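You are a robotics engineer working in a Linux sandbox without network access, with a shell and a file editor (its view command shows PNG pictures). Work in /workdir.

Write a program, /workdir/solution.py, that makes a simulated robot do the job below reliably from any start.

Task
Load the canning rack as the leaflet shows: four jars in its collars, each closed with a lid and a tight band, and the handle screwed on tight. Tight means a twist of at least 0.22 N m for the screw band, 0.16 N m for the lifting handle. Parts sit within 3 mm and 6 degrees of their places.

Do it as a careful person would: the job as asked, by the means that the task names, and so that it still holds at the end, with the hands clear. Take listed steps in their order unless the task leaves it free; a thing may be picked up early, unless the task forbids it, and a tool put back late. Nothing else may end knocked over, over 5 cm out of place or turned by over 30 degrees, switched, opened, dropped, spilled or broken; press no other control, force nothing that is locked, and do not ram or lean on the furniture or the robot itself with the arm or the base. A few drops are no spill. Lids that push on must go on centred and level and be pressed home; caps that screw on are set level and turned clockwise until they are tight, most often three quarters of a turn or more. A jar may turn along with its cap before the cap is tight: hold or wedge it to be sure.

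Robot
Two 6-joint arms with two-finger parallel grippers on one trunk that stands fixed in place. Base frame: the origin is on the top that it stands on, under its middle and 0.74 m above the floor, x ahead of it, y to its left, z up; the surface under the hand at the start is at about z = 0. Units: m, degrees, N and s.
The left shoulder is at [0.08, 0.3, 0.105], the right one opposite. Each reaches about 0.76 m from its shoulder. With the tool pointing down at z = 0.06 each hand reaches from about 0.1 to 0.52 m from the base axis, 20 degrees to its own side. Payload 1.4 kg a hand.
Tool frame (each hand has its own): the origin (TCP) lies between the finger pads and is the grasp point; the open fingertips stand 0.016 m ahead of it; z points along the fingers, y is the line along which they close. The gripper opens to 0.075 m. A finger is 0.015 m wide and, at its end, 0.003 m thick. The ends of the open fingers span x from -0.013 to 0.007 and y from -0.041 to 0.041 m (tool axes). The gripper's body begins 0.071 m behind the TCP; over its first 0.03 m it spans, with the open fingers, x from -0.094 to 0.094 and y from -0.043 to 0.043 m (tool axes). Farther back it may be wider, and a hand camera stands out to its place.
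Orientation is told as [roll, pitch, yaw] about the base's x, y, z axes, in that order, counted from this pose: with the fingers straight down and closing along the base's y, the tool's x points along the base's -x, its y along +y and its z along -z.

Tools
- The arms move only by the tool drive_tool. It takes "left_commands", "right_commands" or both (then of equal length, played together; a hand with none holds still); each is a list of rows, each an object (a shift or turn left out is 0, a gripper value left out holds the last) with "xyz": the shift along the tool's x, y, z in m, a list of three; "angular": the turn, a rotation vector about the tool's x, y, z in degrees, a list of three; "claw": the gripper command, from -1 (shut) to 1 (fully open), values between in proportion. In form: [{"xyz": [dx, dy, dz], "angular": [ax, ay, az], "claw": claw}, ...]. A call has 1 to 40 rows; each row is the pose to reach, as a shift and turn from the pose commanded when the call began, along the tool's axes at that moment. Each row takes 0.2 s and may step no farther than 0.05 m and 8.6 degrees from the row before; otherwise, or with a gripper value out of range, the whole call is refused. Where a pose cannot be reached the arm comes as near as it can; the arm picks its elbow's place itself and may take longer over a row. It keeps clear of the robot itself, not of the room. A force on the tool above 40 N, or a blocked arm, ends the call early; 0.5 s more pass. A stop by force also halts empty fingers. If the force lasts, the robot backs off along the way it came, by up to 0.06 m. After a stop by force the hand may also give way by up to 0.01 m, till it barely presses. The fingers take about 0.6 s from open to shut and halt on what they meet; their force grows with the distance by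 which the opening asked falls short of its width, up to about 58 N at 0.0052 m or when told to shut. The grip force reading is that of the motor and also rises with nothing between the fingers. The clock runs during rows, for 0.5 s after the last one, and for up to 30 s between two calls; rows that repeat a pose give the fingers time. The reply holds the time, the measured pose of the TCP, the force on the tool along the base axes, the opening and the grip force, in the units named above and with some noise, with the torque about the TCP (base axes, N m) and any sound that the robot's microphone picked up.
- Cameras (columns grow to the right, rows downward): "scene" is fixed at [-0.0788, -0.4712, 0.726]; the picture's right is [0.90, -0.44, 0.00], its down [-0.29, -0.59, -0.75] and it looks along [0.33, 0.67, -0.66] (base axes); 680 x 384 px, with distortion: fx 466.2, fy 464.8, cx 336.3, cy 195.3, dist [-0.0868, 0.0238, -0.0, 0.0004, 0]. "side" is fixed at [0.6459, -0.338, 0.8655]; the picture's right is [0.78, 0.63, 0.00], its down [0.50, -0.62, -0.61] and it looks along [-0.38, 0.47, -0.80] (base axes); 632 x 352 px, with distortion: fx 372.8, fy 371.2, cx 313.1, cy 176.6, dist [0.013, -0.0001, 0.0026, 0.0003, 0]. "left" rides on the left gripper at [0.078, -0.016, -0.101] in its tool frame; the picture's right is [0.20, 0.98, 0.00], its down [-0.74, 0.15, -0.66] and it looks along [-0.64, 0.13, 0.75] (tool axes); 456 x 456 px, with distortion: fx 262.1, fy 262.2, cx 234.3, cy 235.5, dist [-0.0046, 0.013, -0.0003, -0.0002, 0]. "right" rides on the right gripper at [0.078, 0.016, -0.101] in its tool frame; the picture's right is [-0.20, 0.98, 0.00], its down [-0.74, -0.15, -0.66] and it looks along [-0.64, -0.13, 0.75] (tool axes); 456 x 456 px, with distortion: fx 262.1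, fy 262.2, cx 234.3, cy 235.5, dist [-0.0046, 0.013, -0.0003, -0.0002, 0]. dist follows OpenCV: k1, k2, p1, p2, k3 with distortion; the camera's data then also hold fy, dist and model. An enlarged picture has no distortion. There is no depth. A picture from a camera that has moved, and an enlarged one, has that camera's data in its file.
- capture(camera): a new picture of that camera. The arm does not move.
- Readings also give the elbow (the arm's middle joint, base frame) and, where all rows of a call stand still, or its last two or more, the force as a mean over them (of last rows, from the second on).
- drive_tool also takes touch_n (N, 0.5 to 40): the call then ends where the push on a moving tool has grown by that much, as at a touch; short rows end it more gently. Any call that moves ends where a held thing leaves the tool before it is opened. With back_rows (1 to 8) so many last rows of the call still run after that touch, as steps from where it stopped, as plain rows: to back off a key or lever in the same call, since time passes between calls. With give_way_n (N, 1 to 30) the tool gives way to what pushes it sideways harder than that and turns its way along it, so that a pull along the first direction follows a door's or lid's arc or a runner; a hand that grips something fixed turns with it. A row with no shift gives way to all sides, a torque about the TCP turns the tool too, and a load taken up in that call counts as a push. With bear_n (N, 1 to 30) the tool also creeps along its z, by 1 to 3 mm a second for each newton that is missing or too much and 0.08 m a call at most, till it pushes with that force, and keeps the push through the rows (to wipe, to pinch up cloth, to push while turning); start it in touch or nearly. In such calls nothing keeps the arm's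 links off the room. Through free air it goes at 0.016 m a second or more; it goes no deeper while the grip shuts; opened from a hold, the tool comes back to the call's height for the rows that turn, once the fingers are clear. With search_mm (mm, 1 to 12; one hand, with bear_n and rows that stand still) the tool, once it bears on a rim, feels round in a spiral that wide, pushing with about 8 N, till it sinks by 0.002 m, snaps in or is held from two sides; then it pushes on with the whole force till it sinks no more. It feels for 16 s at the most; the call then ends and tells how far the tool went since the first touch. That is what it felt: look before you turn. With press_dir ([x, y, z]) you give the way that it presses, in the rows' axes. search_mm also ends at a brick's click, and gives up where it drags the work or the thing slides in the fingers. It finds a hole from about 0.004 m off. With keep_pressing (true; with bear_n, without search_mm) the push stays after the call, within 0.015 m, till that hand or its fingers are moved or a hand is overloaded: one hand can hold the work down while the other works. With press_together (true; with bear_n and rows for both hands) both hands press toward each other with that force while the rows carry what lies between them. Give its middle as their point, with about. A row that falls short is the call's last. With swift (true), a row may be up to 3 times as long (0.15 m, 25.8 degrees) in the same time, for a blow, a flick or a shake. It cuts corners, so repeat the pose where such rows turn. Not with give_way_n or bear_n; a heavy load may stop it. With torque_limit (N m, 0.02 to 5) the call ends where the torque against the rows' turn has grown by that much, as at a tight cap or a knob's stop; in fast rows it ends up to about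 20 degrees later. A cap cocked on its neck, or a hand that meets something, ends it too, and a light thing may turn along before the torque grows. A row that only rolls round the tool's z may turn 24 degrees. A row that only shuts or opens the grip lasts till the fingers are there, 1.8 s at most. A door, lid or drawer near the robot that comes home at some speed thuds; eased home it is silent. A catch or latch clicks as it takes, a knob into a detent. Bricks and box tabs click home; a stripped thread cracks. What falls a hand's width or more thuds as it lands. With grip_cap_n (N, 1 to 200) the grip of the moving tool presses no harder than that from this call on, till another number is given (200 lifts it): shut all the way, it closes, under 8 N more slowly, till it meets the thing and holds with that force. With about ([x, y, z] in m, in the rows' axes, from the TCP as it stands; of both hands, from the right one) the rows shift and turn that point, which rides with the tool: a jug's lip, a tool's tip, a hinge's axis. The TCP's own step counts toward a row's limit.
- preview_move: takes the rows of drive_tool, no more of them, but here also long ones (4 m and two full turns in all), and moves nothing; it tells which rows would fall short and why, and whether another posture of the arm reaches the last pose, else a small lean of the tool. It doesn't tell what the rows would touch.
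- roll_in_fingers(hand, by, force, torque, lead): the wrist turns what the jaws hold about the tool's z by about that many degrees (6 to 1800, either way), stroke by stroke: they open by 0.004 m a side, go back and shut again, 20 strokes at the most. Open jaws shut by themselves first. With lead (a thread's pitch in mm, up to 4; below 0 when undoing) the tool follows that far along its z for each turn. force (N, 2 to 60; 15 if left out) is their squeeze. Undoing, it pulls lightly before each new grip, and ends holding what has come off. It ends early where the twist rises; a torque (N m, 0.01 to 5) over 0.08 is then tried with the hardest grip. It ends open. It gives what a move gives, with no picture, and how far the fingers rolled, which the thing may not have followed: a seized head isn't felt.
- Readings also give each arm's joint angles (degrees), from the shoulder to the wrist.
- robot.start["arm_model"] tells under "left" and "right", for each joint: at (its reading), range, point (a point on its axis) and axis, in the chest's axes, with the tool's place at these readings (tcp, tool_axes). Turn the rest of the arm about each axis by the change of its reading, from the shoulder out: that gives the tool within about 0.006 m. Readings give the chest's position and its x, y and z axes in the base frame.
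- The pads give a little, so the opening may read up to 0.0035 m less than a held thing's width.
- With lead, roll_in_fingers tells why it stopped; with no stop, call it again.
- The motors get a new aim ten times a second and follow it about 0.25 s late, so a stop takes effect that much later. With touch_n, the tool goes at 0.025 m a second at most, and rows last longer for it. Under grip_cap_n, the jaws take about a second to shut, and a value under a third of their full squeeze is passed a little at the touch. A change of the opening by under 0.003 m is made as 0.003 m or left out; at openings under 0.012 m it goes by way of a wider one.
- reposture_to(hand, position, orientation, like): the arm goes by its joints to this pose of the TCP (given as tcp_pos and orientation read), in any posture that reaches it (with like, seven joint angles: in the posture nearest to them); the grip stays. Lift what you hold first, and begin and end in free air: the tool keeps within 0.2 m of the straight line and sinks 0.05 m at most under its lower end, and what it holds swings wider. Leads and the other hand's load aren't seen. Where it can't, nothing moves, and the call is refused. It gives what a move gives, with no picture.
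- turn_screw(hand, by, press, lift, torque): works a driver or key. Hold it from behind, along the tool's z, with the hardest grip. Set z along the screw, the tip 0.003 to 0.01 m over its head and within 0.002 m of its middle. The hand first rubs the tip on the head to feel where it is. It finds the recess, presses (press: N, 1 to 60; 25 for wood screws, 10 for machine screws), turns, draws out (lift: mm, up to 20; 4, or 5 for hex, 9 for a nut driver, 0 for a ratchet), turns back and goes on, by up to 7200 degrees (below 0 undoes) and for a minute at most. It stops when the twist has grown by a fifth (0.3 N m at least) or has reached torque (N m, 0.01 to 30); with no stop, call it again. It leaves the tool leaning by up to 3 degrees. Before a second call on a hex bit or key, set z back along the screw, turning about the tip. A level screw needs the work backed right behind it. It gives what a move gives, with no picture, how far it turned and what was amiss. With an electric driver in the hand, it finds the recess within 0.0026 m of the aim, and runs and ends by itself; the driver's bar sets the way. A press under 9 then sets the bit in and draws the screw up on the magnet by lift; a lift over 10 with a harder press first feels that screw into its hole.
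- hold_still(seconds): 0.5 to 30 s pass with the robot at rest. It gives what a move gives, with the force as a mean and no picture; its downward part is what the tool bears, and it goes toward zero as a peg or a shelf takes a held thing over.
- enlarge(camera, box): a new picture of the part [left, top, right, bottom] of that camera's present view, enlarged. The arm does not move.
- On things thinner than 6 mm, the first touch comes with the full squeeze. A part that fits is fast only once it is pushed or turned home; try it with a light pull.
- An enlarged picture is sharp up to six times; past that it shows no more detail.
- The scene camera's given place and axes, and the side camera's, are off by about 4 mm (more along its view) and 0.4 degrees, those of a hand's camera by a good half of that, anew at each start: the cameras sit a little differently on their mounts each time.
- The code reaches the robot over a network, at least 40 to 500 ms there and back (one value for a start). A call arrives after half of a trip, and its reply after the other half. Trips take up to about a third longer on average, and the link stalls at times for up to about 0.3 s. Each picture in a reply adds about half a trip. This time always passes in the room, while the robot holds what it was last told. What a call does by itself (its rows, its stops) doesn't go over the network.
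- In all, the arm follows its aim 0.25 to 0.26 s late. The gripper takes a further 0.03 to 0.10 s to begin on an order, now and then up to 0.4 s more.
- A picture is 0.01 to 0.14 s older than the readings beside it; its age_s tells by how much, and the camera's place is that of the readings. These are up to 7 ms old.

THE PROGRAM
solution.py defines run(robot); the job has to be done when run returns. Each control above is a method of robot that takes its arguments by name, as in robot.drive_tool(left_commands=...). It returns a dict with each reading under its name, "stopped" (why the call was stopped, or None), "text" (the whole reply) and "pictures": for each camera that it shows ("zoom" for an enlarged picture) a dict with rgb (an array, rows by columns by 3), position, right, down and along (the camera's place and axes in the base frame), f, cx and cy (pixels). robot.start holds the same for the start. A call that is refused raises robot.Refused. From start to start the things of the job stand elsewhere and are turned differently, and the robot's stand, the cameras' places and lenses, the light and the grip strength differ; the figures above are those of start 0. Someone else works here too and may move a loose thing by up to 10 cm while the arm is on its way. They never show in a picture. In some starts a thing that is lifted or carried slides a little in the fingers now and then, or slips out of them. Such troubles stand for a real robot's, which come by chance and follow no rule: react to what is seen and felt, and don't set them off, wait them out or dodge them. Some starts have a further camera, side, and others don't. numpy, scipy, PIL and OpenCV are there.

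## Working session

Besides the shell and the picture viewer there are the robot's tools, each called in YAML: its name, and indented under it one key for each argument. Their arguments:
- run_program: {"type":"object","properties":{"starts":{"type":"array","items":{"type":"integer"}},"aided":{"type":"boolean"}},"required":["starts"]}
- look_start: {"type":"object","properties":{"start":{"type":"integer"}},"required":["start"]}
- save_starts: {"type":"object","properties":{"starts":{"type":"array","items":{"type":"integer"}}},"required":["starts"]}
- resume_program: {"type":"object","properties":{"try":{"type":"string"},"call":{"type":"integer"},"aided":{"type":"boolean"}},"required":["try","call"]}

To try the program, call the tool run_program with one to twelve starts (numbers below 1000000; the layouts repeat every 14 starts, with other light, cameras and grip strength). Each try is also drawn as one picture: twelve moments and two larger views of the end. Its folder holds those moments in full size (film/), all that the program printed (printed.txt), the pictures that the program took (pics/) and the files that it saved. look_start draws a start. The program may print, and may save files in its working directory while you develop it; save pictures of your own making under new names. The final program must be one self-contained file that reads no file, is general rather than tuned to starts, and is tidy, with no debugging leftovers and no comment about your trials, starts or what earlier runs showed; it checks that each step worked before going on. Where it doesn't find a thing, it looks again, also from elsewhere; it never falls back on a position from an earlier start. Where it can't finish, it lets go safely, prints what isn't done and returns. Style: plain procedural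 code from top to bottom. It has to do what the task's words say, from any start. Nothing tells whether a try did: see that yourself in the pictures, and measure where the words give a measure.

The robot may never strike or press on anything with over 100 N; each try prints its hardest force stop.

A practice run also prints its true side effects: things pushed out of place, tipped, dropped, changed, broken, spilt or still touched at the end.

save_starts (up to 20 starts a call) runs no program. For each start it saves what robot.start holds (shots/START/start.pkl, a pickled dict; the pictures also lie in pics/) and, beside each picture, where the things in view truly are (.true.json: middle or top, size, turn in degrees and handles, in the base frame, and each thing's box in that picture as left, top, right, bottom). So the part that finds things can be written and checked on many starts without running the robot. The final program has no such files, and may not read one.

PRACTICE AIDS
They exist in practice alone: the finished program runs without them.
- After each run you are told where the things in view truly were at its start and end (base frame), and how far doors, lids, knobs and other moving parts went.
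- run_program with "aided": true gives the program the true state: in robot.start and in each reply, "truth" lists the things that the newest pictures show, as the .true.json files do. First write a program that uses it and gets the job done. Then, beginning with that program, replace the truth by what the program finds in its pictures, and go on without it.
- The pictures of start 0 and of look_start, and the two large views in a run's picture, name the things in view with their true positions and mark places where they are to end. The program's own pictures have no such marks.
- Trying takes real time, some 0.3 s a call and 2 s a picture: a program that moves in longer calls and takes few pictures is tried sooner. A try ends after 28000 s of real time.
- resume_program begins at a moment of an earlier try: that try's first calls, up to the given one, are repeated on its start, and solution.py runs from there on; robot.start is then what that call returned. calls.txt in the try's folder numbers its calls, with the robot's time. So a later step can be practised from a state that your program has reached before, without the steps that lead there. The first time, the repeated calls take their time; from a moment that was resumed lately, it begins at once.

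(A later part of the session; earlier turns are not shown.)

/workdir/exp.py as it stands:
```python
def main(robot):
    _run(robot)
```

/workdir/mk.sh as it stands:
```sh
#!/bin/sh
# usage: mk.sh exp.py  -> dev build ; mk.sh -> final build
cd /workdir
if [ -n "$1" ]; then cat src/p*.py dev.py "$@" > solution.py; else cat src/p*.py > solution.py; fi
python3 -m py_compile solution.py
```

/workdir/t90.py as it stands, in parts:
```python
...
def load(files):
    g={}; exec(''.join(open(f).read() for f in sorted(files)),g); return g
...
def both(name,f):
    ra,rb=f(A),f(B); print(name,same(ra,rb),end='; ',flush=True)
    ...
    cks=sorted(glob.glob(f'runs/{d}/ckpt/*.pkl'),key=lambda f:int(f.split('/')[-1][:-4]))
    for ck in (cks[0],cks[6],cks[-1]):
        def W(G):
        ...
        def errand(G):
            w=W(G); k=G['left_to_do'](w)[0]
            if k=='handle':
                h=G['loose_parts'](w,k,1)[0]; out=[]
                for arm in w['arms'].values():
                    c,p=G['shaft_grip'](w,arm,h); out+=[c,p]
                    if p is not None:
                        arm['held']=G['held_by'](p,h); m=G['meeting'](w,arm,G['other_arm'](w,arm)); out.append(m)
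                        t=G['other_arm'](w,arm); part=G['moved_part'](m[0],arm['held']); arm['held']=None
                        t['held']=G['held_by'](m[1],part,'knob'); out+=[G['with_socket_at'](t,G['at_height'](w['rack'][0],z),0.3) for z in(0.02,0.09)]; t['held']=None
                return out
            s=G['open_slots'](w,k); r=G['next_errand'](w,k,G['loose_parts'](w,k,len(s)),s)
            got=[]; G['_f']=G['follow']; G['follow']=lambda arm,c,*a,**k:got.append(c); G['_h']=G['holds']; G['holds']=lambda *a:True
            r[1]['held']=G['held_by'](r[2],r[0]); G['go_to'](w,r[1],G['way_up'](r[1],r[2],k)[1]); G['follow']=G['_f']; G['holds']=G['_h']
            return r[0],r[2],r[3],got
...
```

```bash
cd /workdir; printf '\n' >> src/p1_kin.py; head -c 20 src/p2_vision.py | od -c | head -2; ./mk.sh; grep -n -B3 -A2 -- "-- pictures" solution.py; sed -i 's/for ck in (cks\[0\],cks\[6\],cks\[-1\]):/for ck in (cks[0],cks[6],cks[-2]):/' t90.py; sed -i "s/if k=='handle':/if k=='handle' and not any(p['kind']=='handle' for p in w['parts']): return 0\n            if k=='band' and 'lid' not in w['load']: return 0\n            if k=='handle':/" t90.py; time python3 t90.py
```

```text
0000000  \n   #       -   -   -   -   -   -   -   -   -   -   -   -   -
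0000020   -   -   -   -
203-    return np.array(reply[hand + "_tcp_pos"], float), angles.as_matrix() @ TOOL_DOWN
204-
205-
206:# ---------------------------------------------------------------- pictures
207-
208-def make_view(picture, pose):
map True; todo True; errand True; map True; todo True; errand True; map True; todo True; errand True; 
note True; note True; note True; note True; held True; 
map True; todo True; errand True; map True; todo True; errand True; map True; todo True; errand True; 
note True; note True; note True; note True; note True; held True; 
real	1m53.517s
user	1m50.474s
sys	0m3.194s
```

```bash
cd /workdir; cat > t91.py <<'E'
exec(open('t90.py').read().split("for d in (")[0])
for d in ('047_start42','047_start49','047_start43'):
    for ck in sorted(glob.glob(f'runs/{d}/ckpt/*.pkl'),key=lambda f:int(f.split('/')[-1][:-4]))[-3:]:
        def W(G):
            w,_=pickle.load(open(ck,'rb')); G['draw_map'](w); return w
        w=W(B); hs=[p for p in w['parts'] if p['kind']=='handle']
        if B['left_to_do'](w)!=['handle'] or not hs: continue
        def errand(G):
            w=W(G); h=hs[0]; out=[]
            for arm in w['arms'].values():
                c,p=G['shaft_grip'](w,arm,h); out+=[c,p]
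                if p is not None:
                    arm['held']=G['held_by'](p,h); m=G['meeting'](w,arm,G['other_arm'](w,arm)); out.append(m)
                    t=G['other_arm'](w,arm); part=G['moved_part'](m[0],arm['held']); arm['held']=None
                    t['held']=G['held_by'](m[1],part,'knob'); out+=[G['with_socket_at'](t,G['at_height'](w['rack'][0],z),0.3) for z in(0.02,0.09)]; t['held']=None
            print(len(out),end=' '); return out
        both('handle',errand)
E
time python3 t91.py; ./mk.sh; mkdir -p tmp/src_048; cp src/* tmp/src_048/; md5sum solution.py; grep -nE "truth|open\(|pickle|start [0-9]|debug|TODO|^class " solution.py
```

```text
7 7 handle True; 10 10 handle True; 10 10 handle True; 7 7 handle True; 2b5c6f840d7a52bdce69d11e4b2dd04b  solution.py
real	0m20.062s
user	0m19.974s
sys	0m0.167s
```

run_program:
  starts: [53,54,55,56,57,58,59,60,61,62,63,64]
  aided: false

```text
start 53: the program ran to its end; ended at 1251 s after 720 calls; force stops 0; side effects: none; picture: runs/048_start53/film.png
truly, at the start (base frame, m): canning rack middle [0.281, 0.201, 0.012], turned -80.0 degrees; currant jelly jar middle [0.302, 0.391, 0.032], turned -7.0 degrees; sealing lid middle [0.278, 0.575, 0.026], turned -88.0 degrees; currant jelly jar middle [0.51, 0.457, 0.032], turned 10.0 degrees; sealing lid middle [0.282, 0.491, 0.026], turned -88.0 degrees; currant jelly jar middle [0.438, -0.075, 0.032], turned -77.0 degrees; sealing lid middle [0.259, 0.04, 0.026], turned -78.0 degrees; currant jelly jar middle [0.455, 0.152, 0.032], turned 17.0 degrees; sealing lid middle [0.277, -0.042, 0.026], turned -78.0 degrees; lifting handle middle [0.427, 0.366, 0.012], turned 107.0 degrees; screw band middle [0.4, 0.516, 0.007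], turned 71.0 degrees; screw band middle [0.126, 0.438, 0.007], turned 164.0 degrees; screw band middle [0.094, 0.05, 0.007], turned 121.0 degrees; screw band middle [0.313, -0.236, 0.007], turned 160.0 degrees; enamel canning pot middle [0.585, -0.3, 0.083], turned -90.0 degrees; canning leaflet middle [0.629, 0.135, 0.133], turned -95.0 degrees
truly, at the end (base frame, m): canning rack middle [0.28, 0.197, 0.012], turned -81.0 degrees; currant jelly jar middle [0.332, 0.158, 0.036], turned 110.0 degrees; sealing lid middle [0.319, 0.248, 0.067], turned 8.0 degrees; currant jelly jar middle [0.319, 0.248, 0.036], turned 172.0 degrees; sealing lid middle [0.227, 0.235, 0.067], turned -11.0 degrees; currant jelly jar middle [0.242, 0.143, 0.036], turned 139.0 degrees; sealing lid middle [0.241, 0.144, 0.067], turned 111.0 degrees; currant jelly jar middle [0.227, 0.234, 0.036], turned -43.0 degrees; sealing lid middle [0.332, 0.158, 0.067], turned -176.0 degrees; lifting handle middle [0.28, 0.197, 0.067], turned -49.0 degrees; screw band middle [0.332, 0.158, 0.064], turned 144.0 degrees; screw band middle [0.319, 0.248, 0.064], turned -162.0 degrees; screw band middle [0.242, 0.143, 0.064], turned 48.0 degrees; screw band middle [0.227, 0.234, 0.064], turned -78.0 degrees; lid stand middle [0.28, 0.533, 0.012], turned -88.0 degrees; enamel canning pot middle [0.585, -0.3, 0.083], turned -90.0 degrees
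The rack is loaded: four jars with lids and tight bands, and the handle is tight.

start 54: the program ran to its end; ended at 1331 s after 745 calls; force stops 0; side effects: none; picture: runs/048_start54/film.png
truly, at the start (base frame, m): canning rack middle [0.166, 0.121, 0.012], turned -164.0 degrees; currant jelly jar middle [0.475, 0.425, 0.032], turned 6.0 degrees; sealing lid middle [0.209, 0.377, 0.026], turned -75.0 degrees; currant jelly jar middle [0.336, 0.058, 0.032], turned 158.0 degrees; sealing lid middle [0.23, 0.296, 0.026], turned -75.0 degrees; currant jelly jar middle [0.308, -0.054, 0.032], turned -125.0 degrees; sealing lid middle [0.284, -0.186, 0.026], turned -85.0 degrees; currant jelly jar middle [0.118, -0.077, 0.032], turned -108.0 degrees; sealing lid middle [0.291, -0.27, 0.026], turned -85.0 degrees; lifting handle middle [0.396, -0.3, 0.012], turned -19.0 degrees; screw band middle [0.447, 0.254, 0.007], turned 0.0 degrees; screw band middle [0.335, 0.319, 0.007], turned -93.0 degrees; screw band middle [0.42, 0.096, 0.007], turned -102.0 degrees; screw band middle [0.201, -0.17, 0.007], turned 169.0 degrees; lid stand middle [0.287, -0.228, 0.012], turned -85.0 degrees; lid stand middle [0.219, 0.337, 0.012], turned -75.0 degrees
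truly, at the end (base frame, m): canning rack middle [0.164, 0.117, 0.012], turned -164.0 degrees; currant jelly jar middle [0.196, 0.174, 0.036], turned -105.0 degrees; sealing lid middle [0.196, 0.174, 0.067], turned -49.0 degrees; currant jelly jar middle [0.22, 0.086, 0.036], turned -86.0 degrees; sealing lid middle [0.107, 0.149, 0.067], turned -115.0 degrees; currant jelly jar middle [0.132, 0.06, 0.036], turned -31.0 degrees; sealing lid middle [0.133, 0.059, 0.067], turned 27.0 degrees; currant jelly jar middle [0.108, 0.149, 0.036], turned -112.0 degrees; sealing lid middle [0.22, 0.086, 0.067], turned -127.0 degrees; lifting handle middle [0.164, 0.117, 0.067], turned -104.0 degrees; screw band middle [0.108, 0.149, 0.064], turned 135.0 degrees; screw band middle [0.22, 0.086, 0.064], turned -87.0 degrees; screw band middle [0.196, 0.174, 0.064], turned -21.0 degrees; screw band middle [0.132, 0.06, 0.064], turned 170.0 degrees; lid stand middle [0.219, 0.337, 0.012], turned -75.0 degrees; lid stand middle [0.287, -0.228, 0.012], turned -85.0 degrees
The rack is loaded: four jars with lids and tight bands, and the handle is tight.

start 55: the program ran to its end; ended at 1384 s after 707 calls; force stops 0; side effects: none; picture: runs/048_start55/film.png
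truly, at the start (base frame, m): canning rack middle [0.286, 0.028, 0.012], turned -83.0 degrees; currant jelly jar middle [0.399, 0.19, 0.032], turned 34.0 degrees; sealing lid middle [0.32, 0.37, 0.026], turned -61.0 degrees; currant jelly jar middle [0.333, -0.175, 0.032], turned -171.0 degrees; sealing lid middle [0.36, 0.296, 0.026], turned -61.0 degrees; currant jelly jar middle [0.31, -0.47, 0.032], turned 0.0 degrees; sealing lid middle [0.253, -0.304, 0.026], turned -90.0 degrees; currant jelly jar middle [0.437, 0.07, 0.032], turned 55.0 degrees; sealing lid middle [0.253, -0.388, 0.026], turned -90.0 degrees; lifting handle middle [0.343, -0.305, 0.013], turned -106.0 degrees; screw band middle [0.517, 0.264, 0.007], turned -177.0 degrees; screw band middle [0.138, 0.141, 0.007], turned 13.0 degrees; screw band middle [0.099, -0.13, 0.007], turned 6.0 degrees; screw band middle [0.452, -0.055, 0.007], turned -61.0 degrees; lid stand middle [0.34, 0.333, 0.012], turned -61.0 degrees; handle stand middle [0.44, -0.165, 0.011], turned -90.0 degrees
truly, at the end (base frame, m): canning rack middle [0.286, 0.024, 0.012], turned -84.0 degrees; currant jelly jar middle [0.236, 0.064, 0.036], turned -148.0 degrees; sealing lid middle [0.236, 0.064, 0.067], turned 51.0 degrees; currant jelly jar middle [0.247, -0.027, 0.036], turned -27.0 degrees; sealing lid middle [0.326, 0.075, 0.067], turned 68.0 degrees; currant jelly jar middle [0.338, -0.017, 0.036], turned -167.0 degrees; sealing lid middle [0.339, -0.017, 0.067], turned 69.0 degrees; currant jelly jar middle [0.327, 0.074, 0.036], turned -82.0 degrees; sealing lid middle [0.247, -0.027, 0.067], turned 102.0 degrees; lifting handle middle [0.286, 0.024, 0.067], turned -129.0 degrees; screw band middle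 [0.236, 0.064, 0.064], turned 156.0 degrees; screw band middle [0.327, 0.074, 0.064], turned 155.0 degrees; screw band middle [0.247, -0.027, 0.064], turned 20.0 degrees; screw band middle [0.338, -0.017, 0.064], turned -80.0 degrees; lid stand middle [0.253, -0.346, 0.012], turned -90.0 degrees; lid stand middle [0.34, 0.333, 0.012], turned -61.0 degrees
The rack is loaded: four jars with lids and tight bands, and the handle is tight.

start 56: the program ran to its end; ended at 1329 s after 773 calls; force stops 0; side effects: none; picture: runs/048_start56/film.png
truly, at the start (base frame, m): canning rack middle [0.3, 0.2, 0.012], turned -90.0 degrees; currant jelly jar middle [0.072, 0.461, 0.032], turned -176.0 degrees; sealing lid middle [0.221, 0.529, 0.026], turned -92.0 degrees; currant jelly jar middle [0.366, 0.544, 0.032], turned 24.0 degrees; sealing lid middle [0.218, 0.445, 0.026], turned -92.0 degrees; currant jelly jar middle [0.303, 0.015, 0.032], turned -83.0 degrees; sealing lid middle [0.28, -0.097, 0.026], turned -90.0 degrees; currant jelly jar middle [0.383, -0.093, 0.032], turned -93.0 degrees; sealing lid middle [0.28, -0.181, 0.026], turned -90.0 degrees; lifting handle middle [0.474, 0.146, 0.012], turned 7.0 degrees; screw band middle [0.435, 0.324, 0.007], turned 177.0 degrees; screw band middle [0.171, 0.342, 0.007], turned 177.0 degrees; screw band middle [0.103, 0.089, 0.007], turned 105.0 degrees; screw band middle [0.538, -0.026, 0.007], turned 17.0 degrees; enamel canning pot middle [0.585, -0.3, 0.083], turned -90.0 degrees; canning leaflet middle [0.62, 0.317, 0.133], turned -84.0 degrees
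truly, at the end (base frame, m): canning rack middle [0.3, 0.196, 0.012], turned -91.0 degrees; currant jelly jar middle [0.345, 0.148, 0.036], turned -139.0 degrees; sealing lid middle [0.254, 0.242, 0.067], turned 0.0 degrees; currant jelly jar middle [0.347, 0.24, 0.036], turned -171.0 degrees; sealing lid middle [0.347, 0.239, 0.067], turned 37.0 degrees; currant jelly jar middle [0.253, 0.149, 0.036], turned 128.0 degrees; sealing lid middle [0.346, 0.148, 0.067], turned -140.0 degrees; currant jelly jar middle [0.255, 0.241, 0.036], turned -30.0 degrees; sealing lid middle [0.253, 0.15, 0.067], turned 116.0 degrees; lifting handle middle [0.3, 0.196, 0.067], turned -127.0 degrees; screw band middle [0.345, 0.148, 0.064], turned 152.0 degrees; screw band middle [0.253, 0.149, 0.064], turned 142.0 degrees; screw band middle [0.347, 0.24, 0.064], turned -132.0 degrees; screw band middle [0.255, 0.241, 0.064], turned -146.0 degrees; lid stand middle [0.22, 0.487, 0.012], turned -92.0 degrees; lid stand middle [0.28, -0.139, 0.012], turned -90.0 degrees
The rack is loaded: four jars with lids and tight bands, and the handle is tight.

start 57: the program ran to its end; ended at 1210 s after 726 calls; force stops 0; side effects: none; picture: runs/048_start57/film.png
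truly, at the start (base frame, m): canning rack middle [0.297, 0.204, 0.012], turned -90.0 degrees; currant jelly jar middle [0.152, 0.36, 0.032], turned -1.0 degrees; sealing lid middle [0.134, 0.548, 0.026], turned -56.0 degrees; currant jelly jar middle [0.39, 0.492, 0.032], turned 164.0 degrees; sealing lid middle [0.181, 0.478, 0.026], turned -56.0 degrees; currant jelly jar middle [0.146, -0.17, 0.032], turned -65.0 degrees; sealing lid middle [0.353, 0.002, 0.026], turned -92.0 degrees; currant jelly jar middle [0.122, 0.14, 0.032], turned -29.0 degrees; sealing lid middle [0.35, -0.082, 0.026], turned -92.0 degrees; lifting handle middle [0.42, -0.265, 0.012], turned -64.0 degrees; screw band middle [0.399, 0.36, 0.007], turned -80.0 degrees; screw band middle [0.47, 0.179, 0.007], turned -17.0 degrees; screw band middle [0.181, 0.009, 0.007], turned 22.0 degrees; screw band middle [0.367, -0.195, 0.007], turned -83.0 degrees; enamel canning pot middle [0.589, -0.309, 0.083], turned -89.0 degrees; canning leaflet middle [0.637, 0.185, 0.133], turned -90.0 degrees
truly, at the end (base frame, m): canning rack middle [0.297, 0.199, 0.012], turned -91.0 degrees; currant jelly jar middle [0.344, 0.243, 0.036], turned 92.0 degrees; sealing lid middle [0.249, 0.153, 0.067], turned -10.0 degrees; currant jelly jar middle [0.252, 0.245, 0.036], turned -121.0 degrees; sealing lid middle [0.343, 0.243, 0.067], turned 46.0 degrees; currant jelly jar middle [0.25, 0.153, 0.036], turned -101.0 degrees; sealing lid middle [0.341, 0.152, 0.067], turned 22.0 degrees; currant jelly jar middle [0.342, 0.152, 0.036], turned 175.0 degrees; sealing lid middle [0.252, 0.245, 0.067], turned -12.0 degrees; lifting handle middle [0.297, 0.199, 0.067], turned -16.0 degrees; screw band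 middle [0.344, 0.243, 0.064], turned -101.0 degrees; screw band middle [0.252, 0.245, 0.064], turned 138.0 degrees; screw band middle [0.25, 0.153, 0.064], turned 116.0 degrees; screw band middle [0.342, 0.152, 0.064], turned 48.0 degrees; lid stand middle [0.158, 0.513, 0.012], turned -56.0 degrees; lid stand middle [0.352, -0.04, 0.012], turned -92.0 degrees
The rack is loaded: four jars with lids and tight bands, and the handle is tight.

start 58: the program ran to its end; ended at 1523 s after 701 calls; force stops 0; side effects: none; picture: runs/048_start58/film.png
truly, at the start (base frame, m): canning rack middle [0.191, -0.145, 0.012], turned -167.0 degrees; currant jelly jar middle [0.104, 0.011, 0.032], turned -24.0 degrees; sealing lid middle [0.25, 0.094, 0.026], turned -88.0 degrees; currant jelly jar middle [0.361, 0.169, 0.032], turned 163.0 degrees; sealing lid middle [0.252, 0.01, 0.026], turned -88.0 degrees; currant jelly jar middle [0.339, -0.217, 0.032], turned 105.0 degrees; sealing lid middle [0.281, -0.464, 0.026], turned -79.0 degrees; currant jelly jar middle [0.132, -0.449, 0.032], turned 130.0 degrees; sealing lid middle [0.298, -0.547, 0.026], turned -79.0 degrees; lifting handle middle [0.337, -0.157, 0.012], turned -110.0 degrees; screw band middle [0.442, -0.103, 0.007], turned -102.0 degrees; screw band middle [0.452, 0.056, 0.007], turned -34.0 degrees; screw band middle [0.345, -0.348, 0.007], turned 8.0 degrees; screw band middle [0.461, -0.503, 0.007], turned 36.0 degrees; handle stand middle [0.44, -0.365, 0.011], turned -90.0 degrees; stoneware crock middle [0.585, 0.3, 0.076], turned -90.0 degrees
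truly, at the end (base frame, m): canning rack middle [0.194, -0.145, 0.012], turned -168.0 degrees; currant jelly jar middle [0.158, -0.199, 0.036], turned 100.0 degrees; sealing lid middle [0.14, -0.109, 0.067], turned 138.0 degrees; currant jelly jar middle [0.14, -0.11, 0.036], turned 6.0 degrees; sealing lid middle [0.249, -0.181, 0.067], turned 72.0 degrees; currant jelly jar middle [0.249, -0.181, 0.036], turned -100.0 degrees; sealing lid middle [0.158, -0.199, 0.067], turned 145.0 degrees; currant jelly jar middle [0.23, -0.091, 0.036], turned 47.0 degrees; sealing lid middle [0.231, -0.092, 0.067], turned -179.0 degrees; lifting handle middle [0.194, -0.145, 0.067], turned -22.0 degrees; screw band middle [0.158, -0.199, 0.064], turned -130.0 degrees; screw band middle [0.14, -0.11, 0.064], turned -48.0 degrees; screw band middle [0.23, -0.091, 0.064], turned 136.0 degrees; screw band middle [0.249, -0.181, 0.064], turned 91.0 degrees; lid stand middle [0.289, -0.505, 0.012], turned -79.0 degrees; lid stand middle [0.251, 0.052, 0.012], turned -88.0 degrees
The rack is loaded: four jars with lids and tight bands, and the handle is tight.

start 59: the program ran to its end; ended at 1376 s after 736 calls; force stops 0; side effects: none; picture: runs/048_start59/film.png
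truly, at the start (base frame, m): canning rack middle [0.252, 0.244, 0.012], turned -99.0 degrees; currant jelly jar middle [0.379, 0.49, 0.032], turned 96.0 degrees; sealing lid middle [0.298, 0.616, 0.026], turned -100.0 degrees; currant jelly jar middle [0.433, 0.371, 0.032], turned 42.0 degrees; sealing lid middle [0.284, 0.534, 0.026], turned -100.0 degrees; currant jelly jar middle [0.251, 0.07, 0.032], turned -21.0 degrees; sealing lid middle [0.289, -0.037, 0.026], turned -102.0 degrees; currant jelly jar middle [0.416, -0.001, 0.032], turned 117.0 degrees; sealing lid middle [0.272, -0.119, 0.026], turned -102.0 degrees; lifting handle middle [0.471, 0.271, 0.012], turned 113.0 degrees; screw band middle [0.47, 0.543, 0.007], turned -98.0 degrees; screw band middle [0.266, 0.442, 0.007], turned -2.0 degrees; screw band middle [0.145, 0.022, 0.007], turned -173.0 degrees; screw band middle [0.35, -0.217, 0.007], turned -132.0 degrees; lid stand middle [0.291, 0.575, 0.012], turned -100.0 degrees; enamel canning pot middle [0.585, -0.25, 0.083], turned -90.0 degrees
truly, at the end (base frame, m): canning rack middle [0.252, 0.238, 0.012], turned -100.0 degrees; currant jelly jar middle [0.198, 0.2, 0.036], turned 120.0 degrees; sealing lid middle [0.216, 0.292, 0.067], turned -48.0 degrees; currant jelly jar middle [0.215, 0.292, 0.036], turned 172.0 degrees; sealing lid middle [0.29, 0.183, 0.067], turned 12.0 degrees; currant jelly jar middle [0.305, 0.276, 0.036], turned -167.0 degrees; sealing lid middle [0.198, 0.201, 0.067], turned 9.0 degrees; currant jelly jar middle [0.289, 0.184, 0.036], turned 54.0 degrees; sealing lid middle [0.306, 0.276, 0.067], turned 13.0 degrees; lifting handle middle [0.252, 0.238, 0.067], turned -65.0 degrees; screw band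 middle [0.198, 0.2, 0.064], turned -25.0 degrees; screw band middle [0.305, 0.276, 0.064], turned 30.0 degrees; screw band middle [0.215, 0.292, 0.064], turned -23.0 degrees; screw band middle [0.289, 0.184, 0.064], turned -53.0 degrees; lid stand middle [0.28, -0.078, 0.012], turned -102.0 degrees; lid stand middle [0.291, 0.575, 0.012], turned -100.0 degrees
The rack is loaded: four jars with lids and tight bands, and the handle is tight.

start 60: the program ran to its end; ended at 1384 s after 741 calls; force stops 0; side effects: none; picture: runs/048_start60/film.png
truly, at the start (base frame, m): canning rack middle [0.328, 0.231, 0.012], turned -4.0 degrees; currant jelly jar middle [0.124, 0.168, 0.032], turned 58.0 degrees; sealing lid middle [0.3, 0.453, 0.026], turned -98.0 degrees; currant jelly jar middle [0.183, 0.374, 0.032], turned 57.0 degrees; sealing lid middle [0.288, 0.37, 0.026], turned -98.0 degrees; currant jelly jar middle [0.083, -0.061, 0.032], turned 176.0 degrees; sealing lid middle [0.273, -0.08, 0.026], turned -115.0 degrees; currant jelly jar middle [0.398, -0.165, 0.032], turned 87.0 degrees; sealing lid middle [0.238, -0.157, 0.026], turned -115.0 degrees; lifting handle middle [0.146, -0.182, 0.012], turned 178.0 degrees; screw band middle [0.07, 0.466, 0.007], turned -37.0 degrees; screw band middle [0.421, 0.467, 0.007], turned 97.0 degrees; screw band middle [0.207, 0.044, 0.007], turned -105.0 degrees; screw band middle [0.55, -0.085, 0.007], turned 163.0 degrees; lid stand middle [0.294, 0.412, 0.012], turned -98.0 degrees; enamel canning pot middle [0.585, -0.3, 0.083], turned -90.0 degrees
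truly, at the end (base frame, m): canning rack middle [0.328, 0.227, 0.012], turned -5.0 degrees; currant jelly jar middle [0.278, 0.185, 0.036], turned -102.0 degrees; sealing lid middle [0.378, 0.268, 0.067], turned -51.0 degrees; currant jelly jar middle [0.286, 0.275, 0.036], turned 153.0 degrees; sealing lid middle [0.278, 0.185, 0.067], turned 33.0 degrees; currant jelly jar middle [0.37, 0.176, 0.036], turned -116.0 degrees; sealing lid middle [0.37, 0.176, 0.067], turned 102.0 degrees; currant jelly jar middle [0.378, 0.268, 0.036], turned -81.0 degrees; sealing lid middle [0.287, 0.275, 0.067], turned -129.0 degrees; lifting handle middle [0.328, 0.227, 0.067], turned -6.0 degrees; screw band middle [0.278, 0.185, 0.064], turned -90.0 degrees; screw band middle [0.378, 0.268, 0.064], turned -6.0 degrees; screw band middle [0.286, 0.275, 0.064], turned 23.0 degrees; screw band middle [0.37, 0.176, 0.064], turned -78.0 degrees; lid stand middle [0.294, 0.412, 0.012], turned -98.0 degrees; lid stand middle [0.256, -0.119, 0.012], turned -115.0 degrees
The rack is loaded: four jars with lids and tight bands, and the handle is tight.

start 61: the program ran to its end; ended at 1606 s after 858 calls; force stops 0; side effects: none; picture: runs/048_start61/film.png
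truly, at the start (base frame, m): canning rack middle [0.175, -0.079, 0.012], turned 25.0 degrees; currant jelly jar middle [0.062, 0.083, 0.032], turned -6.0 degrees; sealing lid middle [0.165, 0.169, 0.026], turned -105.0 degrees; currant jelly jar middle [0.357, 0.127, 0.032], turned 105.0 degrees; sealing lid middle [0.143, 0.088, 0.026], turned -105.0 degrees; currant jelly jar middle [0.238, -0.282, 0.032], turned 121.0 degrees; sealing lid middle [0.275, -0.368, 0.026], turned -90.0 degrees; currant jelly jar middle [0.341, -0.156, 0.032], turned 92.0 degrees; sealing lid middle [0.275, -0.452, 0.026], turned -90.0 degrees; lifting handle middle [0.388, -0.289, 0.017], turned 32.0 degrees; screw band middle [0.467, 0.02, 0.007], turned -21.0 degrees; screw band middle [0.431, 0.214, 0.007], turned -93.0 degrees; screw band middle [0.362, -0.478, 0.007], turned 34.0 degrees; screw band middle [0.139, -0.419, 0.007], turned -26.0 degrees; handle stand middle [0.378, -0.251, 0.011], turned -104.0 degrees; lid stand middle [0.275, -0.41, 0.012], turned -90.0 degrees
truly, at the end (base frame, m): canning rack middle [0.178, -0.08, 0.012], turned 24.0 degrees; currant jelly jar middle [0.116, -0.057, 0.036], turned 136.0 degrees; sealing lid middle [0.202, -0.019, 0.067], turned 47.0 degrees; currant jelly jar middle [0.202, -0.019, 0.036], turned -91.0 degrees; sealing lid middle [0.239, -0.105, 0.067], turned 101.0 degrees; currant jelly jar middle [0.154, -0.142, 0.036], turned -11.0 degrees; sealing lid middle [0.155, -0.142, 0.067], turned 161.0 degrees; currant jelly jar middle [0.239, -0.105, 0.036], turned -72.0 degrees; sealing lid middle [0.116, -0.058, 0.067], turned 114.0 degrees; lifting handle middle [0.178, -0.08, 0.067], turned -17.0 degrees; screw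 band middle [0.116, -0.057, 0.064], turned 115.0 degrees; screw band middle [0.202, -0.019, 0.064], turned -58.0 degrees; screw band middle [0.239, -0.105, 0.064], turned -73.0 degrees; screw band middle [0.154, -0.142, 0.064], turned 123.0 degrees; lid stand middle [0.275, -0.41, 0.012], turned -90.0 degrees; lid stand middle [0.154, 0.128, 0.012], turned -105.0 degrees
The rack is loaded: four jars with lids and tight bands, and the handle is tight.

start 62: the program ran to its end; ended at 2120 s after 1331 calls; force stops 0; side effects: none; picture: runs/048_start62/film.png
truly, at the start (base frame, m): canning rack middle [0.347, 0.112, 0.012], turned -89.0 degrees; currant jelly jar middle [0.203, 0.251, 0.032], turned 93.0 degrees; sealing lid middle [0.247, 0.426, 0.026], turned -80.0 degrees; currant jelly jar middle [0.122, 0.082, 0.032], turned 41.0 degrees; sealing lid middle [0.261, 0.343, 0.026], turned -80.0 degrees; currant jelly jar middle [0.139, -0.058, 0.032], turned -115.0 degrees; sealing lid middle [0.278, -0.165, 0.026], turned -102.0 degrees; currant jelly jar middle [0.215, 0.038, 0.032], turned -93.0 degrees; sealing lid middle [0.261, -0.247, 0.026], turned -102.0 degrees; lifting handle middle [0.457, -0.243, 0.012], turned -3.0 degrees; screw band middle [0.16, 0.548, 0.007], turned -120.0 degrees; screw band middle [0.352, 0.347, 0.007], turned 60.0 degrees; screw band middle [0.403, -0.163, 0.007], turned -52.0 degrees; screw band middle [0.065, -0.166, 0.007], turned 0.0 degrees; lid stand middle [0.27, -0.206, 0.012], turned -102.0 degrees; handle stand middle [0.44, -0.065, 0.011], turned -90.0 degrees
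truly, at the end (base frame, m): canning rack middle [0.346, 0.108, 0.012], turned -90.0 degrees; currant jelly jar middle [0.391, 0.153, 0.036], turned 157.0 degrees; sealing lid middle [0.392, 0.153, 0.067], turned -37.0 degrees; currant jelly jar middle [0.299, 0.062, 0.036], turned -129.0 degrees; sealing lid middle [0.3, 0.154, 0.067], turned 43.0 degrees; currant jelly jar middle [0.301, 0.154, 0.036], turned 131.0 degrees; sealing lid middle [0.39, 0.063, 0.067], turned 55.0 degrees; currant jelly jar middle [0.391, 0.063, 0.036], turned -2.0 degrees; sealing lid middle [0.298, 0.061, 0.067], turned -12.0 degrees; lifting handle middle [0.346, 0.108, 0.067], turned 35.0 degrees; screw band middle [0.301, 0.154, 0.064], turned -149.0 degrees; screw band middle [0.391, 0.063, 0.064], turned -4.0 degrees; screw band middle [0.299, 0.062, 0.064], turned -128.0 degrees; screw band middle [0.391, 0.153, 0.064], turned 4.0 degrees; lid stand middle [0.254, 0.384, 0.012], turned -80.0 degrees; lid stand middle [0.27, -0.206, 0.012], turned -102.0 degrees
The rack is loaded: four jars with lids and tight bands, and the handle is tight.

start 63: the program ran to its end; ended at 1252 s after 700 calls; force stops 0; side effects: none; picture: runs/048_start63/film.png
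truly, at the start (base frame, m): canning rack middle [0.315, 0.121, 0.012], turned -91.0 degrees; currant jelly jar middle [0.3, 0.281, 0.032], turned -11.0 degrees; sealing lid middle [0.267, 0.481, 0.026], turned -85.0 degrees; currant jelly jar middle [0.391, 0.355, 0.032], turned 49.0 degrees; sealing lid middle [0.274, 0.397, 0.026], turned -85.0 degrees; currant jelly jar middle [0.133, 0.189, 0.032], turned 107.0 degrees; sealing lid middle [0.316, -0.213, 0.026], turned -113.0 degrees; currant jelly jar middle [0.46, 0.023, 0.032], turned -144.0 degrees; sealing lid middle [0.283, -0.291, 0.026], turned -113.0 degrees; lifting handle middle [0.179, -0.195, 0.012], turned -137.0 degrees; screw band middle [0.382, 0.471, 0.007], turned -113.0 degrees; screw band middle [0.172, 0.313, 0.007], turned 96.0 degrees; screw band middle [0.346, -0.058, 0.007], turned -89.0 degrees; screw band middle [0.46, -0.152, 0.007], turned -4.0 degrees; lid stand middle [0.299, -0.252, 0.012], turned -113.0 degrees; enamel canning pot middle [0.585, -0.4, 0.083], turned -90.0 degrees
truly, at the end (base frame, m): canning rack middle [0.313, 0.118, 0.012], turned -93.0 degrees; currant jelly jar middle [0.361, 0.161, 0.036], turned 106.0 degrees; sealing lid middle [0.361, 0.16, 0.067], turned 18.0 degrees; currant jelly jar middle [0.357, 0.069, 0.036], turned -134.0 degrees; sealing lid middle [0.268, 0.165, 0.067], turned 20.0 degrees; currant jelly jar middle [0.264, 0.073, 0.036], turned -103.0 degrees; sealing lid middle [0.357, 0.069, 0.067], turned 90.0 degrees; currant jelly jar middle [0.269, 0.165, 0.036], turned 168.0 degrees; sealing lid middle [0.265, 0.072, 0.067], turned -136.0 degrees; lifting handle middle [0.313, 0.118, 0.067], turned -57.0 degrees; screw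 band middle [0.269, 0.165, 0.064], turned -62.0 degrees; screw band middle [0.357, 0.069, 0.064], turned 16.0 degrees; screw band middle [0.361, 0.161, 0.064], turned 121.0 degrees; screw band middle [0.264, 0.073, 0.064], turned 117.0 degrees; lid stand middle [0.27, 0.439, 0.012], turned -85.0 degrees; lid stand middle [0.299, -0.252, 0.012], turned -113.0 degrees
The rack is loaded: four jars with lids and tight bands, and the handle is tight.

start 64: the program ran to its end; ended at 1579 s after 777 calls; force stops 0; side effects: none; picture: runs/048_start64/film.png
truly, at the start (base frame, m): canning rack middle [0.234, 0.078, 0.012], turned -111.0 degrees; currant jelly jar middle [0.414, 0.221, 0.032], turned -172.0 degrees; sealing lid middle [0.287, 0.495, 0.026], turned -108.0 degrees; currant jelly jar middle [0.164, 0.241, 0.032], turned 177.0 degrees; sealing lid middle [0.261, 0.415, 0.026], turned -108.0 degrees; currant jelly jar middle [0.154, -0.176, 0.032], turned 20.0 degrees; sealing lid middle [0.257, -0.099, 0.026], turned -89.0 degrees; currant jelly jar middle [0.466, 0.064, 0.032], turned -70.0 degrees; sealing lid middle [0.259, -0.183, 0.026], turned -89.0 degrees; lifting handle middle [0.37, -0.17, 0.012], turned 60.0 degrees; screw band middle [0.271, 0.281, 0.007], turned -109.0 degrees; screw band middle [0.358, 0.329, 0.007], turned -5.0 degrees; screw band middle [0.498, -0.209, 0.007], turned 125.0 degrees; screw band middle [0.35, -0.235, 0.007], turned 131.0 degrees; enamel canning pot middle [0.585, -0.4, 0.083], turned -90.0 degrees; lid stand middle [0.274, 0.455, 0.012], turned -108.0 degrees
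truly, at the end (base frame, m): canning rack middle [0.231, 0.073, 0.012], turned -112.0 degrees; currant jelly jar middle [0.291, 0.098, 0.036], turned 116.0 degrees; sealing lid middle [0.291, 0.097, 0.067], turned -15.0 degrees; currant jelly jar middle [0.17, 0.047, 0.036], turned -111.0 degrees; sealing lid middle [0.205, 0.132, 0.067], turned -17.0 degrees; currant jelly jar middle [0.255, 0.013, 0.036], turned 142.0 degrees; sealing lid middle [0.17, 0.047, 0.067], turned 128.0 degrees; currant jelly jar middle [0.205, 0.132, 0.036], turned -55.0 degrees; sealing lid middle [0.255, 0.013, 0.068], turned 100.0 degrees; lifting handle middle [0.231, 0.073, 0.067], turned -118.0 degrees; screw band middle [0.291, 0.098, 0.064], turned -71.0 degrees; screw band middle [0.255, 0.013, 0.064], turned 33.0 degrees; screw band middle [0.205, 0.132, 0.064], turned 107.0 degrees; screw band middle [0.17, 0.047, 0.064], turned -124.0 degrees; lid stand middle [0.274, 0.455, 0.012], turned -108.0 degrees; lid stand middle [0.258, -0.141, 0.012], turned -89.0 degrees
The rack is loaded: four jars with lids and tight bands, and the handle is tight.
```

```bash
cd /workdir; ls runs/048_start62 runs/048_start62/film | head -40; head -c 1500 runs/048_start62/calls.txt; echo; ls runs/048_start62/pics | wc -l; ls runs/048_start62/pics | head -8; for d in runs/048_*; do echo $d $(grep -ciE "left the tool|thud" $d/calls.txt); done
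```

```text
runs/048_start62:
calls.txt
film
film.png
pics
printed.txt
solution.py

runs/048_start62/film:
00_0s.png
01_57s.png
02_134s.png
03_219s.png
04_337s.png
05_514s.png
06_712s.png
07_931s.png
08_1152s.png
09_1425s.png
10_1752s.png
11_2120s.png
1 2.0 s drive_tool
2 3.3 s drive_tool
3 3.4 s capture
4 5.8 s drive_tool
5 6.0 s capture
6 7.9 s drive_tool
7 8.0 s capture
8 10.2 s drive_tool
9 10.3 s capture
10 12.4 s drive_tool
11 12.5 s capture
12 14.7 s drive_tool
13 14.9 s capture
14 16.9 s drive_tool
15 17.0 s capture
16 19.2 s drive_tool
17 19.4 s capture
18 21.4 s drive_tool
19 21.5 s capture
20 23.4 s drive_tool
21 23.5 s capture
22 25.3 s drive_tool
23 27.4 s drive_tool
24 27.5 s capture
25 29.9 s drive_tool
26 30.0 s capture
27 31.9 s drive_tool
28 32.1 s capture
29 34.2 s drive_tool
30 34.4 s capture
31 36.5 s drive_tool
32 36.7 s capture
33 38.9 s drive_tool
34 39.0 s capture
35 41.0 s drive_tool
36 41.1 s capture
37 43.1 s drive_tool
38 43.2 s capture
39 51.9 s drive_tool
40 52.7 s drive_tool
41 52.8 s capture
42 56.2 s drive_tool
43 57.0 s drive_tool
44 57.2 s capture
45 60.8 s drive_tool
46 61.6 s drive_tool
47 61.7 s capture
48 65.3 s drive_tool
49 66.1 s drive_tool
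50 66.2 s capture
51 69.5 s drive_tool
52 70.3 s drive_tool
53 70.5 s capture
54 75.5 s drive_tool
55 80.6 s drive_tool
56 81.5 s drive_tool
57 81.6 s capture
58 85.1 s drive_tool
59 85.9 s drive_tool
60 86.0 s capture
61 89.7 s drive_tool
62 90.5 s drive_tool
63 90.7 s capture
64 94.2 s drive_tool
65 95.0 s drive_tool
66 95.2 s capture
67 98.6 s drive_tool
68 99.4 s drive_tool
69 99.7 s capture
70 134.1 s drive_tool
71 136.7 s drive_tool
72 136.8 s capture
73 139.5 s drive_tool
74 139.7 s capture
75 142.6 s drive_tool
76 142.7 s capture
77 147
866
000_left.json
000_left.png
000_right.json
000_right.png
000_scene.json
000_scene.png
000_side.json
000_side.png
runs/048_start53 0
runs/048_start54 0
runs/048_start55 0
runs/048_start56 0
runs/048_start57 0
runs/048_start58 0
runs/048_start59 0
runs/048_start60 0
runs/048_start61 0
runs/048_start62 0
runs/048_start63 0
runs/048_start64 0
```

View /workdir/runs/048_start62/film.png

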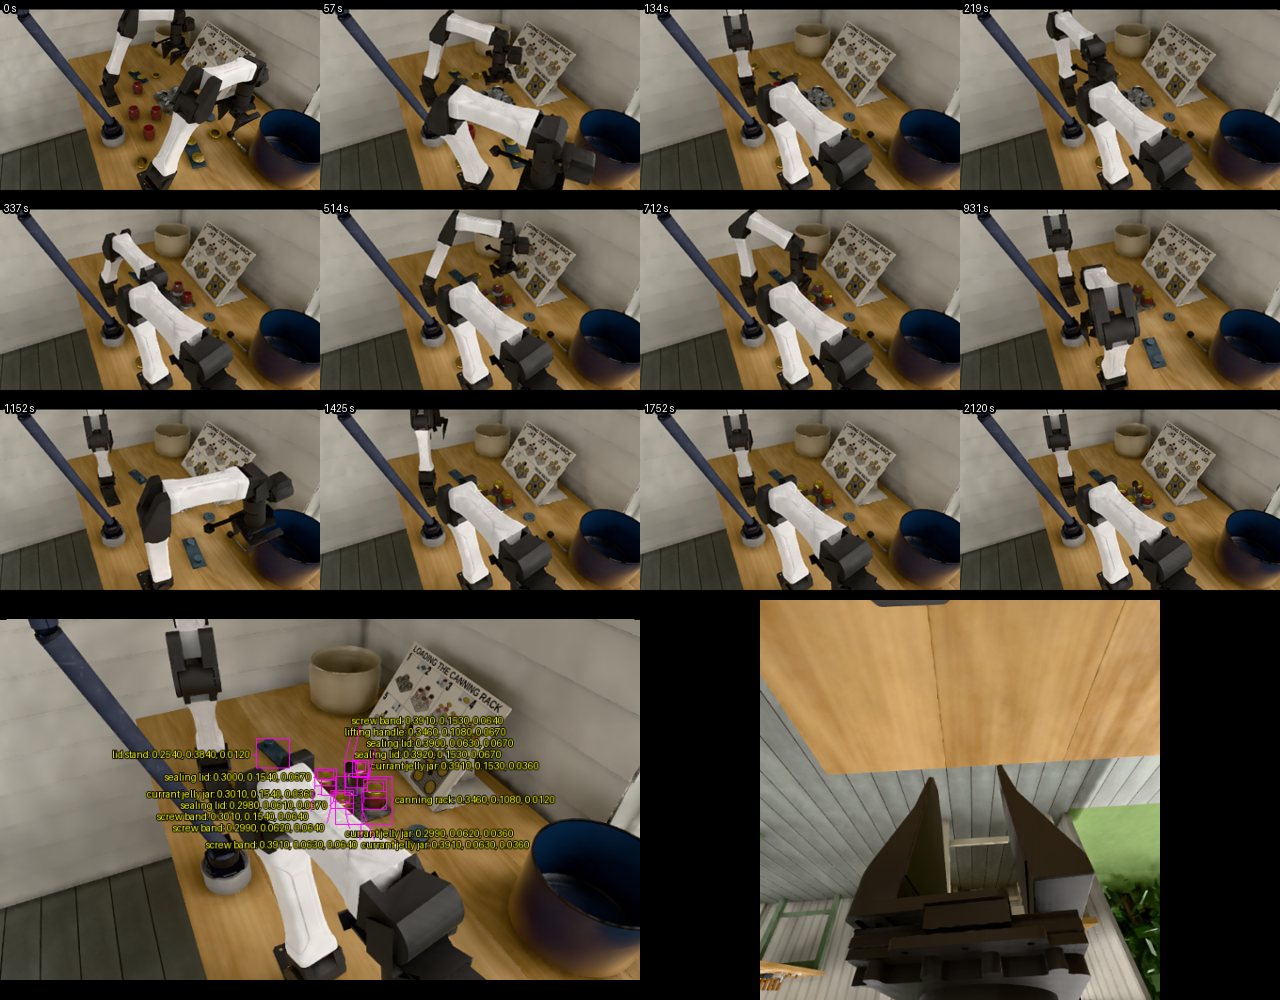

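```bash
cd /workdir; awk '$2>1080 && $2<1900 && $4!="drive_tool"{printf "%s:%d%s ",$1,$2,substr($4,1,1)}' runs/048_start62/calls.txt | cut -c1-4500; echo; ls runs/048_start62/pics/*.png | sed 's#.*/##' | sort -n | tail -300 | tr '\n' ' ' | sed 's/.png//g' | cut -c1-3500; cat runs/048_start62/pics/$(ls runs/048_start62/pics | grep json | sort -n | tail -1); cat mont.py
```

```text
629:1102c 631:1104c 633:1106c 635:1109c 637:1112c 639:1114c 641:1117c 643:1120c 645:1122c 647:1125c 649:1127c 651:1129c 654:1133c 656:1136c 658:1138c 660:1140c 662:1143c 664:1146c 666:1148c 668:1151c 670:1154c 675:1166e 677:1168c 679:1176c 681:1178c 683:1181c 685:1183c 687:1186c 689:1188c 691:1191c 693:1194c 695:1196c 697:1199c 699:1201c 701:1204c 704:1207c 706:1209c 708:1212c 710:1214c 712:1217c 714:1219c 716:1222c 718:1225c 720:1228c 723:1232c 725:1235c 727:1237c 729:1240c 731:1242c 733:1245c 735:1247c 737:1250c 739:1253c 741:1255c 743:1258c 745:1260c 748:1269c 751:1273e 753:1275c 756:1284c 758:1286c 760:1289c 762:1292c 764:1294c 766:1297c 768:1299c 770:1302c 772:1305c 774:1307c 776:1309c 778:1312c 781:1315c 783:1318c 785:1320c 787:1322c 789:1325c 791:1327c 793:1330c 795:1333c 797:1335c 800:1340c 802:1342c 804:1344c 806:1347c 808:1349c 810:1352c 812:1355c 814:1357c 816:1360c 818:1362c 820:1365c 822:1367c 825:1371c 827:1373c 829:1376c 831:1379c 833:1381c 835:1384c 837:1386c 839:1389c 841:1392c 843:1394c 846:1399c 848:1401c 850:1404c 852:1406c 854:1409c 856:1411c 858:1414c 860:1417c 862:1420c 864:1422c 866:1424c 868:1426c 871:1436c 874:1440e 876:1442c 879:1451c 881:1454c 883:1456c 885:1459c 887:1461c 889:1464c 891:1467c 893:1469c 895:1472c 897:1474c 899:1477c 901:1479c 904:1483c 906:1485c 908:1487c 910:1490c 912:1492c 914:1495c 916:1498c 918:1500c 920:1503c 923:1507c 925:1510c 927:1512c 929:1515c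 931:1517c 933:1520c 935:1522c 937:1525c 939:1528c 941:1531c 943:1533c 945:1535c 948:1539c 950:1542c 952:1544c 954:1547c 956:1549c 958:1552c 960:1554c 962:1557c 964:1560c 966:1563c 969:1567c 971:1569c 973:1572c 975:1575c 977:1577c 979:1580c 981:1583c 983:1585c 985:1588c 987:1590c 989:1593c 991:1595c 994:1599c 996:1601c 998:1603c 1000:1606c 1002:1608c 1004:1611c 1006:1614c 1008:1616c 1010:1619c 1013:1624c 1015:1626c 1017:1629c 1019:1631c 1021:1634c 1023:1636c 1025:1639c 1027:1642c 1029:1644c 1031:1647c 1033:1649c 1035:1652c 1038:1656c 1040:1658c 1042:1660c 1044:1663c 1046:1665c 1048:1668c 1050:1671c 1052:1673c 1054:1676c 1058:1686e 1060:1688c 1063:1697c 1065:1699c 1067:1702c 1069:1704c 1071:1707c 1073:1710c 1075:1712c 1077:1715c 1079:1718c 1081:1720c 1083:1722c 1085:1725c 1088:1728c 1090:1731c 1092:1733c 1094:1735c 1096:1738c 1098:1741c 1100:1743c 1102:1746c 1104:1748c 1107:1753c 1109:1755c 1111:1758c 1113:1760c 1115:1763c 1117:1766c 1119:1768c 1121:1771c 1123:1774c 1125:1776c 1127:1778c 1129:1781c 1132:1785c 1134:1787c 1136:1790c 1138:1792c 1140:1795c 1142:1797c 1144:1800c 1146:1803c 1148:1806c 1150:1808c 1153:1812c 1155:1815c 1157:1817c 1159:1820c 1161:1823c 1163:1825c 1165:1828c 1167:1831c 1169:1833c 1171:1836c 1173:1838c 1175:1840c 1178:1847c 1181:1850e 1183:1852c 1186:1858c 1188:1860c 1190:1863c 1192:1866c 1194:1868c 1196:1871c 1198:1873c 1200:1876c 1202:1879c 1204:1881c 1206:1883c 1208:1886c 1211:1890c 1213:1892c 1215:1894c 1217:1897c 1219:1899c 

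656_zoom 665_zoom 683_left 685_left 687_left 689_left 691_left 693_left 695_left 697_left 699_left 701_left 703_left 705_left 708_right 710_right 712_right 714_right 716_right 718_right 720_right 723_right 725_right 730_zoom 732_left 734_left 736_left 738_left 740_left 742_left 744_left 746_left 748_left 750_left 752_left 754_left 756_left 759_right 761_right 763_right 766_right 768_right 770_right 772_right 774_right 776_right 779_left 781_left 783_left 785_left 787_left 789_left 791_left 793_left 795_left 797_left 799_left 801_left 804_right 807_zoom 809_right 813_left 815_left 817_left 819_left 821_left 823_left 825_left 827_left 829_left 831_left 833_left 835_left 838_right 840_right 842_right 844_right 846_right 848_right 850_right 852_right 854_right 857_left 859_left 861_left 863_left 865_left 868_left 870_left 872_left 874_left 876_left 878_left 880_left 883_right 885_right 887_right 889_right 891_right 893_right 895_right 897_right 899_right 901_right 904_left 906_left 908_left 910_left 912_left 914_left 916_left 918_left 920_left 922_left 925_left 927_left 930_right 933_zoom 935_right 938_left 940_left 942_left 944_left 946_left 948_left 950_left 952_left 954_left 956_left 958_left 960_left 963_right 965_right 967_right 969_right 971_right 973_right 975_right 978_right 980_right 983_left 985_left 987_left 989_left 991_left 993_left 995_left 997_left 999_left 1001_left 1003_left 1005_left 1008_right 1010_right 1012_right 1014_right 1016_right 1018_right 1020_right 1022_right 1024_right 1026_right 1029_left 1031_left 1033_left 1035_left 1037_left 1040_left 1042_left 1044_left 1046_left 1048_left 1050_left 1052_left 1055_right 1057_right 1059_right 1061_right 1063_right 1065_right 1067_right 1069_right 1071_right 1074_left 1076_left 1078_left 1080_left 1082_left 1084_left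 1086_left 1088_left 1090_left 1092_left 1094_left 1096_left 1099_right 1101_right 1103_right 1105_right 1108_right 1110_right 1112_right 1114_right 1116_right 1120_zoom 1122_right 1125_left 1127_left 1129_left 1131_left 1133_left 1135_left 1137_left 1139_left 1141_left 1143_left 1145_left 1147_left 1150_right 1152_right 1154_right 1156_right 1158_right 1160_right 1162_right 1164_right 1166_right 1170_left 1172_left 1174_left 1176_left 1178_left 1180_left 1182_left 1184_left 1186_left 1188_left 1190_left 1192_left 1195_right 1197_right 1199_right 1201_right 1203_right 1205_right 1207_right 1209_right 1211_right 1213_right 1216_left 1218_left 1220_left 1222_left 1224_left 1226_left 1228_left 1230_left 1232_left 1234_left 1236_left 1238_left 1242_right 1245_zoom 1247_right 1250_left 1252_left 1254_left 1256_left 1258_left 1260_left 1262_left 1264_left 1266_left 1268_left 1270_left 1272_left 1275_right 1277_right 1279_right 1281_right 1283_right 1285_right 1287_right 1289_right 1291_right 1293_right 1296_zoom 1309_zoom 1323_zoom 1324_left 1326_zoom 1327_zoom 1332_zoom 1337_zoom 1344_zoom 1352_zoom 1361_zoom 1371_zoom 1381_zoom 1388_zoom 
{"position": [0.3502, 0.0263, 0.2135], "right": [-0.9943, -0.1058, -0.0136], "down": [-0.0897, 0.7596, 0.6442], "along": [-0.0578, 0.6418, -0.7647], "f": 698.8, "cx": 227.3, "cy": 299.8, "age_s": 0.025}import cv2, numpy as np, sys
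def mont(files,out,cols=3,w=None):
    ims=[cv2.imread(f) if isinstance(f,str) else f for f in files]
    if w: ims=[cv2.resize(i,(w,int(i.shape[0]*w/i.shape[1])),interpolation=cv2.INTER_AREA if w<i.shape[1] else cv2.INTER_CUBIC) for i in ims]
    H=max(i.shape[0] for i in ims); W=max(i.shape[1] for i in ims)
    rows=(len(ims)+cols-1)//cols
    M=np.zeros((rows*H,cols*W,3),np.uint8)
    for k,i in enumerate(ims):
        r,c=divmod(k,cols); M[r*H:r*H+i.shape[0],c*W:c*W+i.shape[1]]=i
        if isinstance(files[k],str): cv2.putText(M,files[k].split('/')[-1][:-4],(c*W+3,r*H+14),0,0.5,(0,255,255),1)
    cv2.imwrite(out,M)
if __name__=='__main__':
    mont(sys.argv[4:],sys.argv[1],int(sys.argv[2]),int(sys.argv[3]) or None)
```

```bash
cd /workdir/runs/048_start62/pics; python3 /workdir/mont.py /workdir/tmp/m.png 5 300 708_right.png 710_right.png 712_right.png 714_right.png 716_right.png 718_right.png 720_right.png 723_right.png 725_right.png 730_zoom.png 804_right.png 807_zoom.png 930_right.png 933_zoom.png 1120_zoom.png 1245_zoom.png 1289_right.png 1291_right.png 1293_right.png 1296_zoom.png
```

```text
(no output)
```

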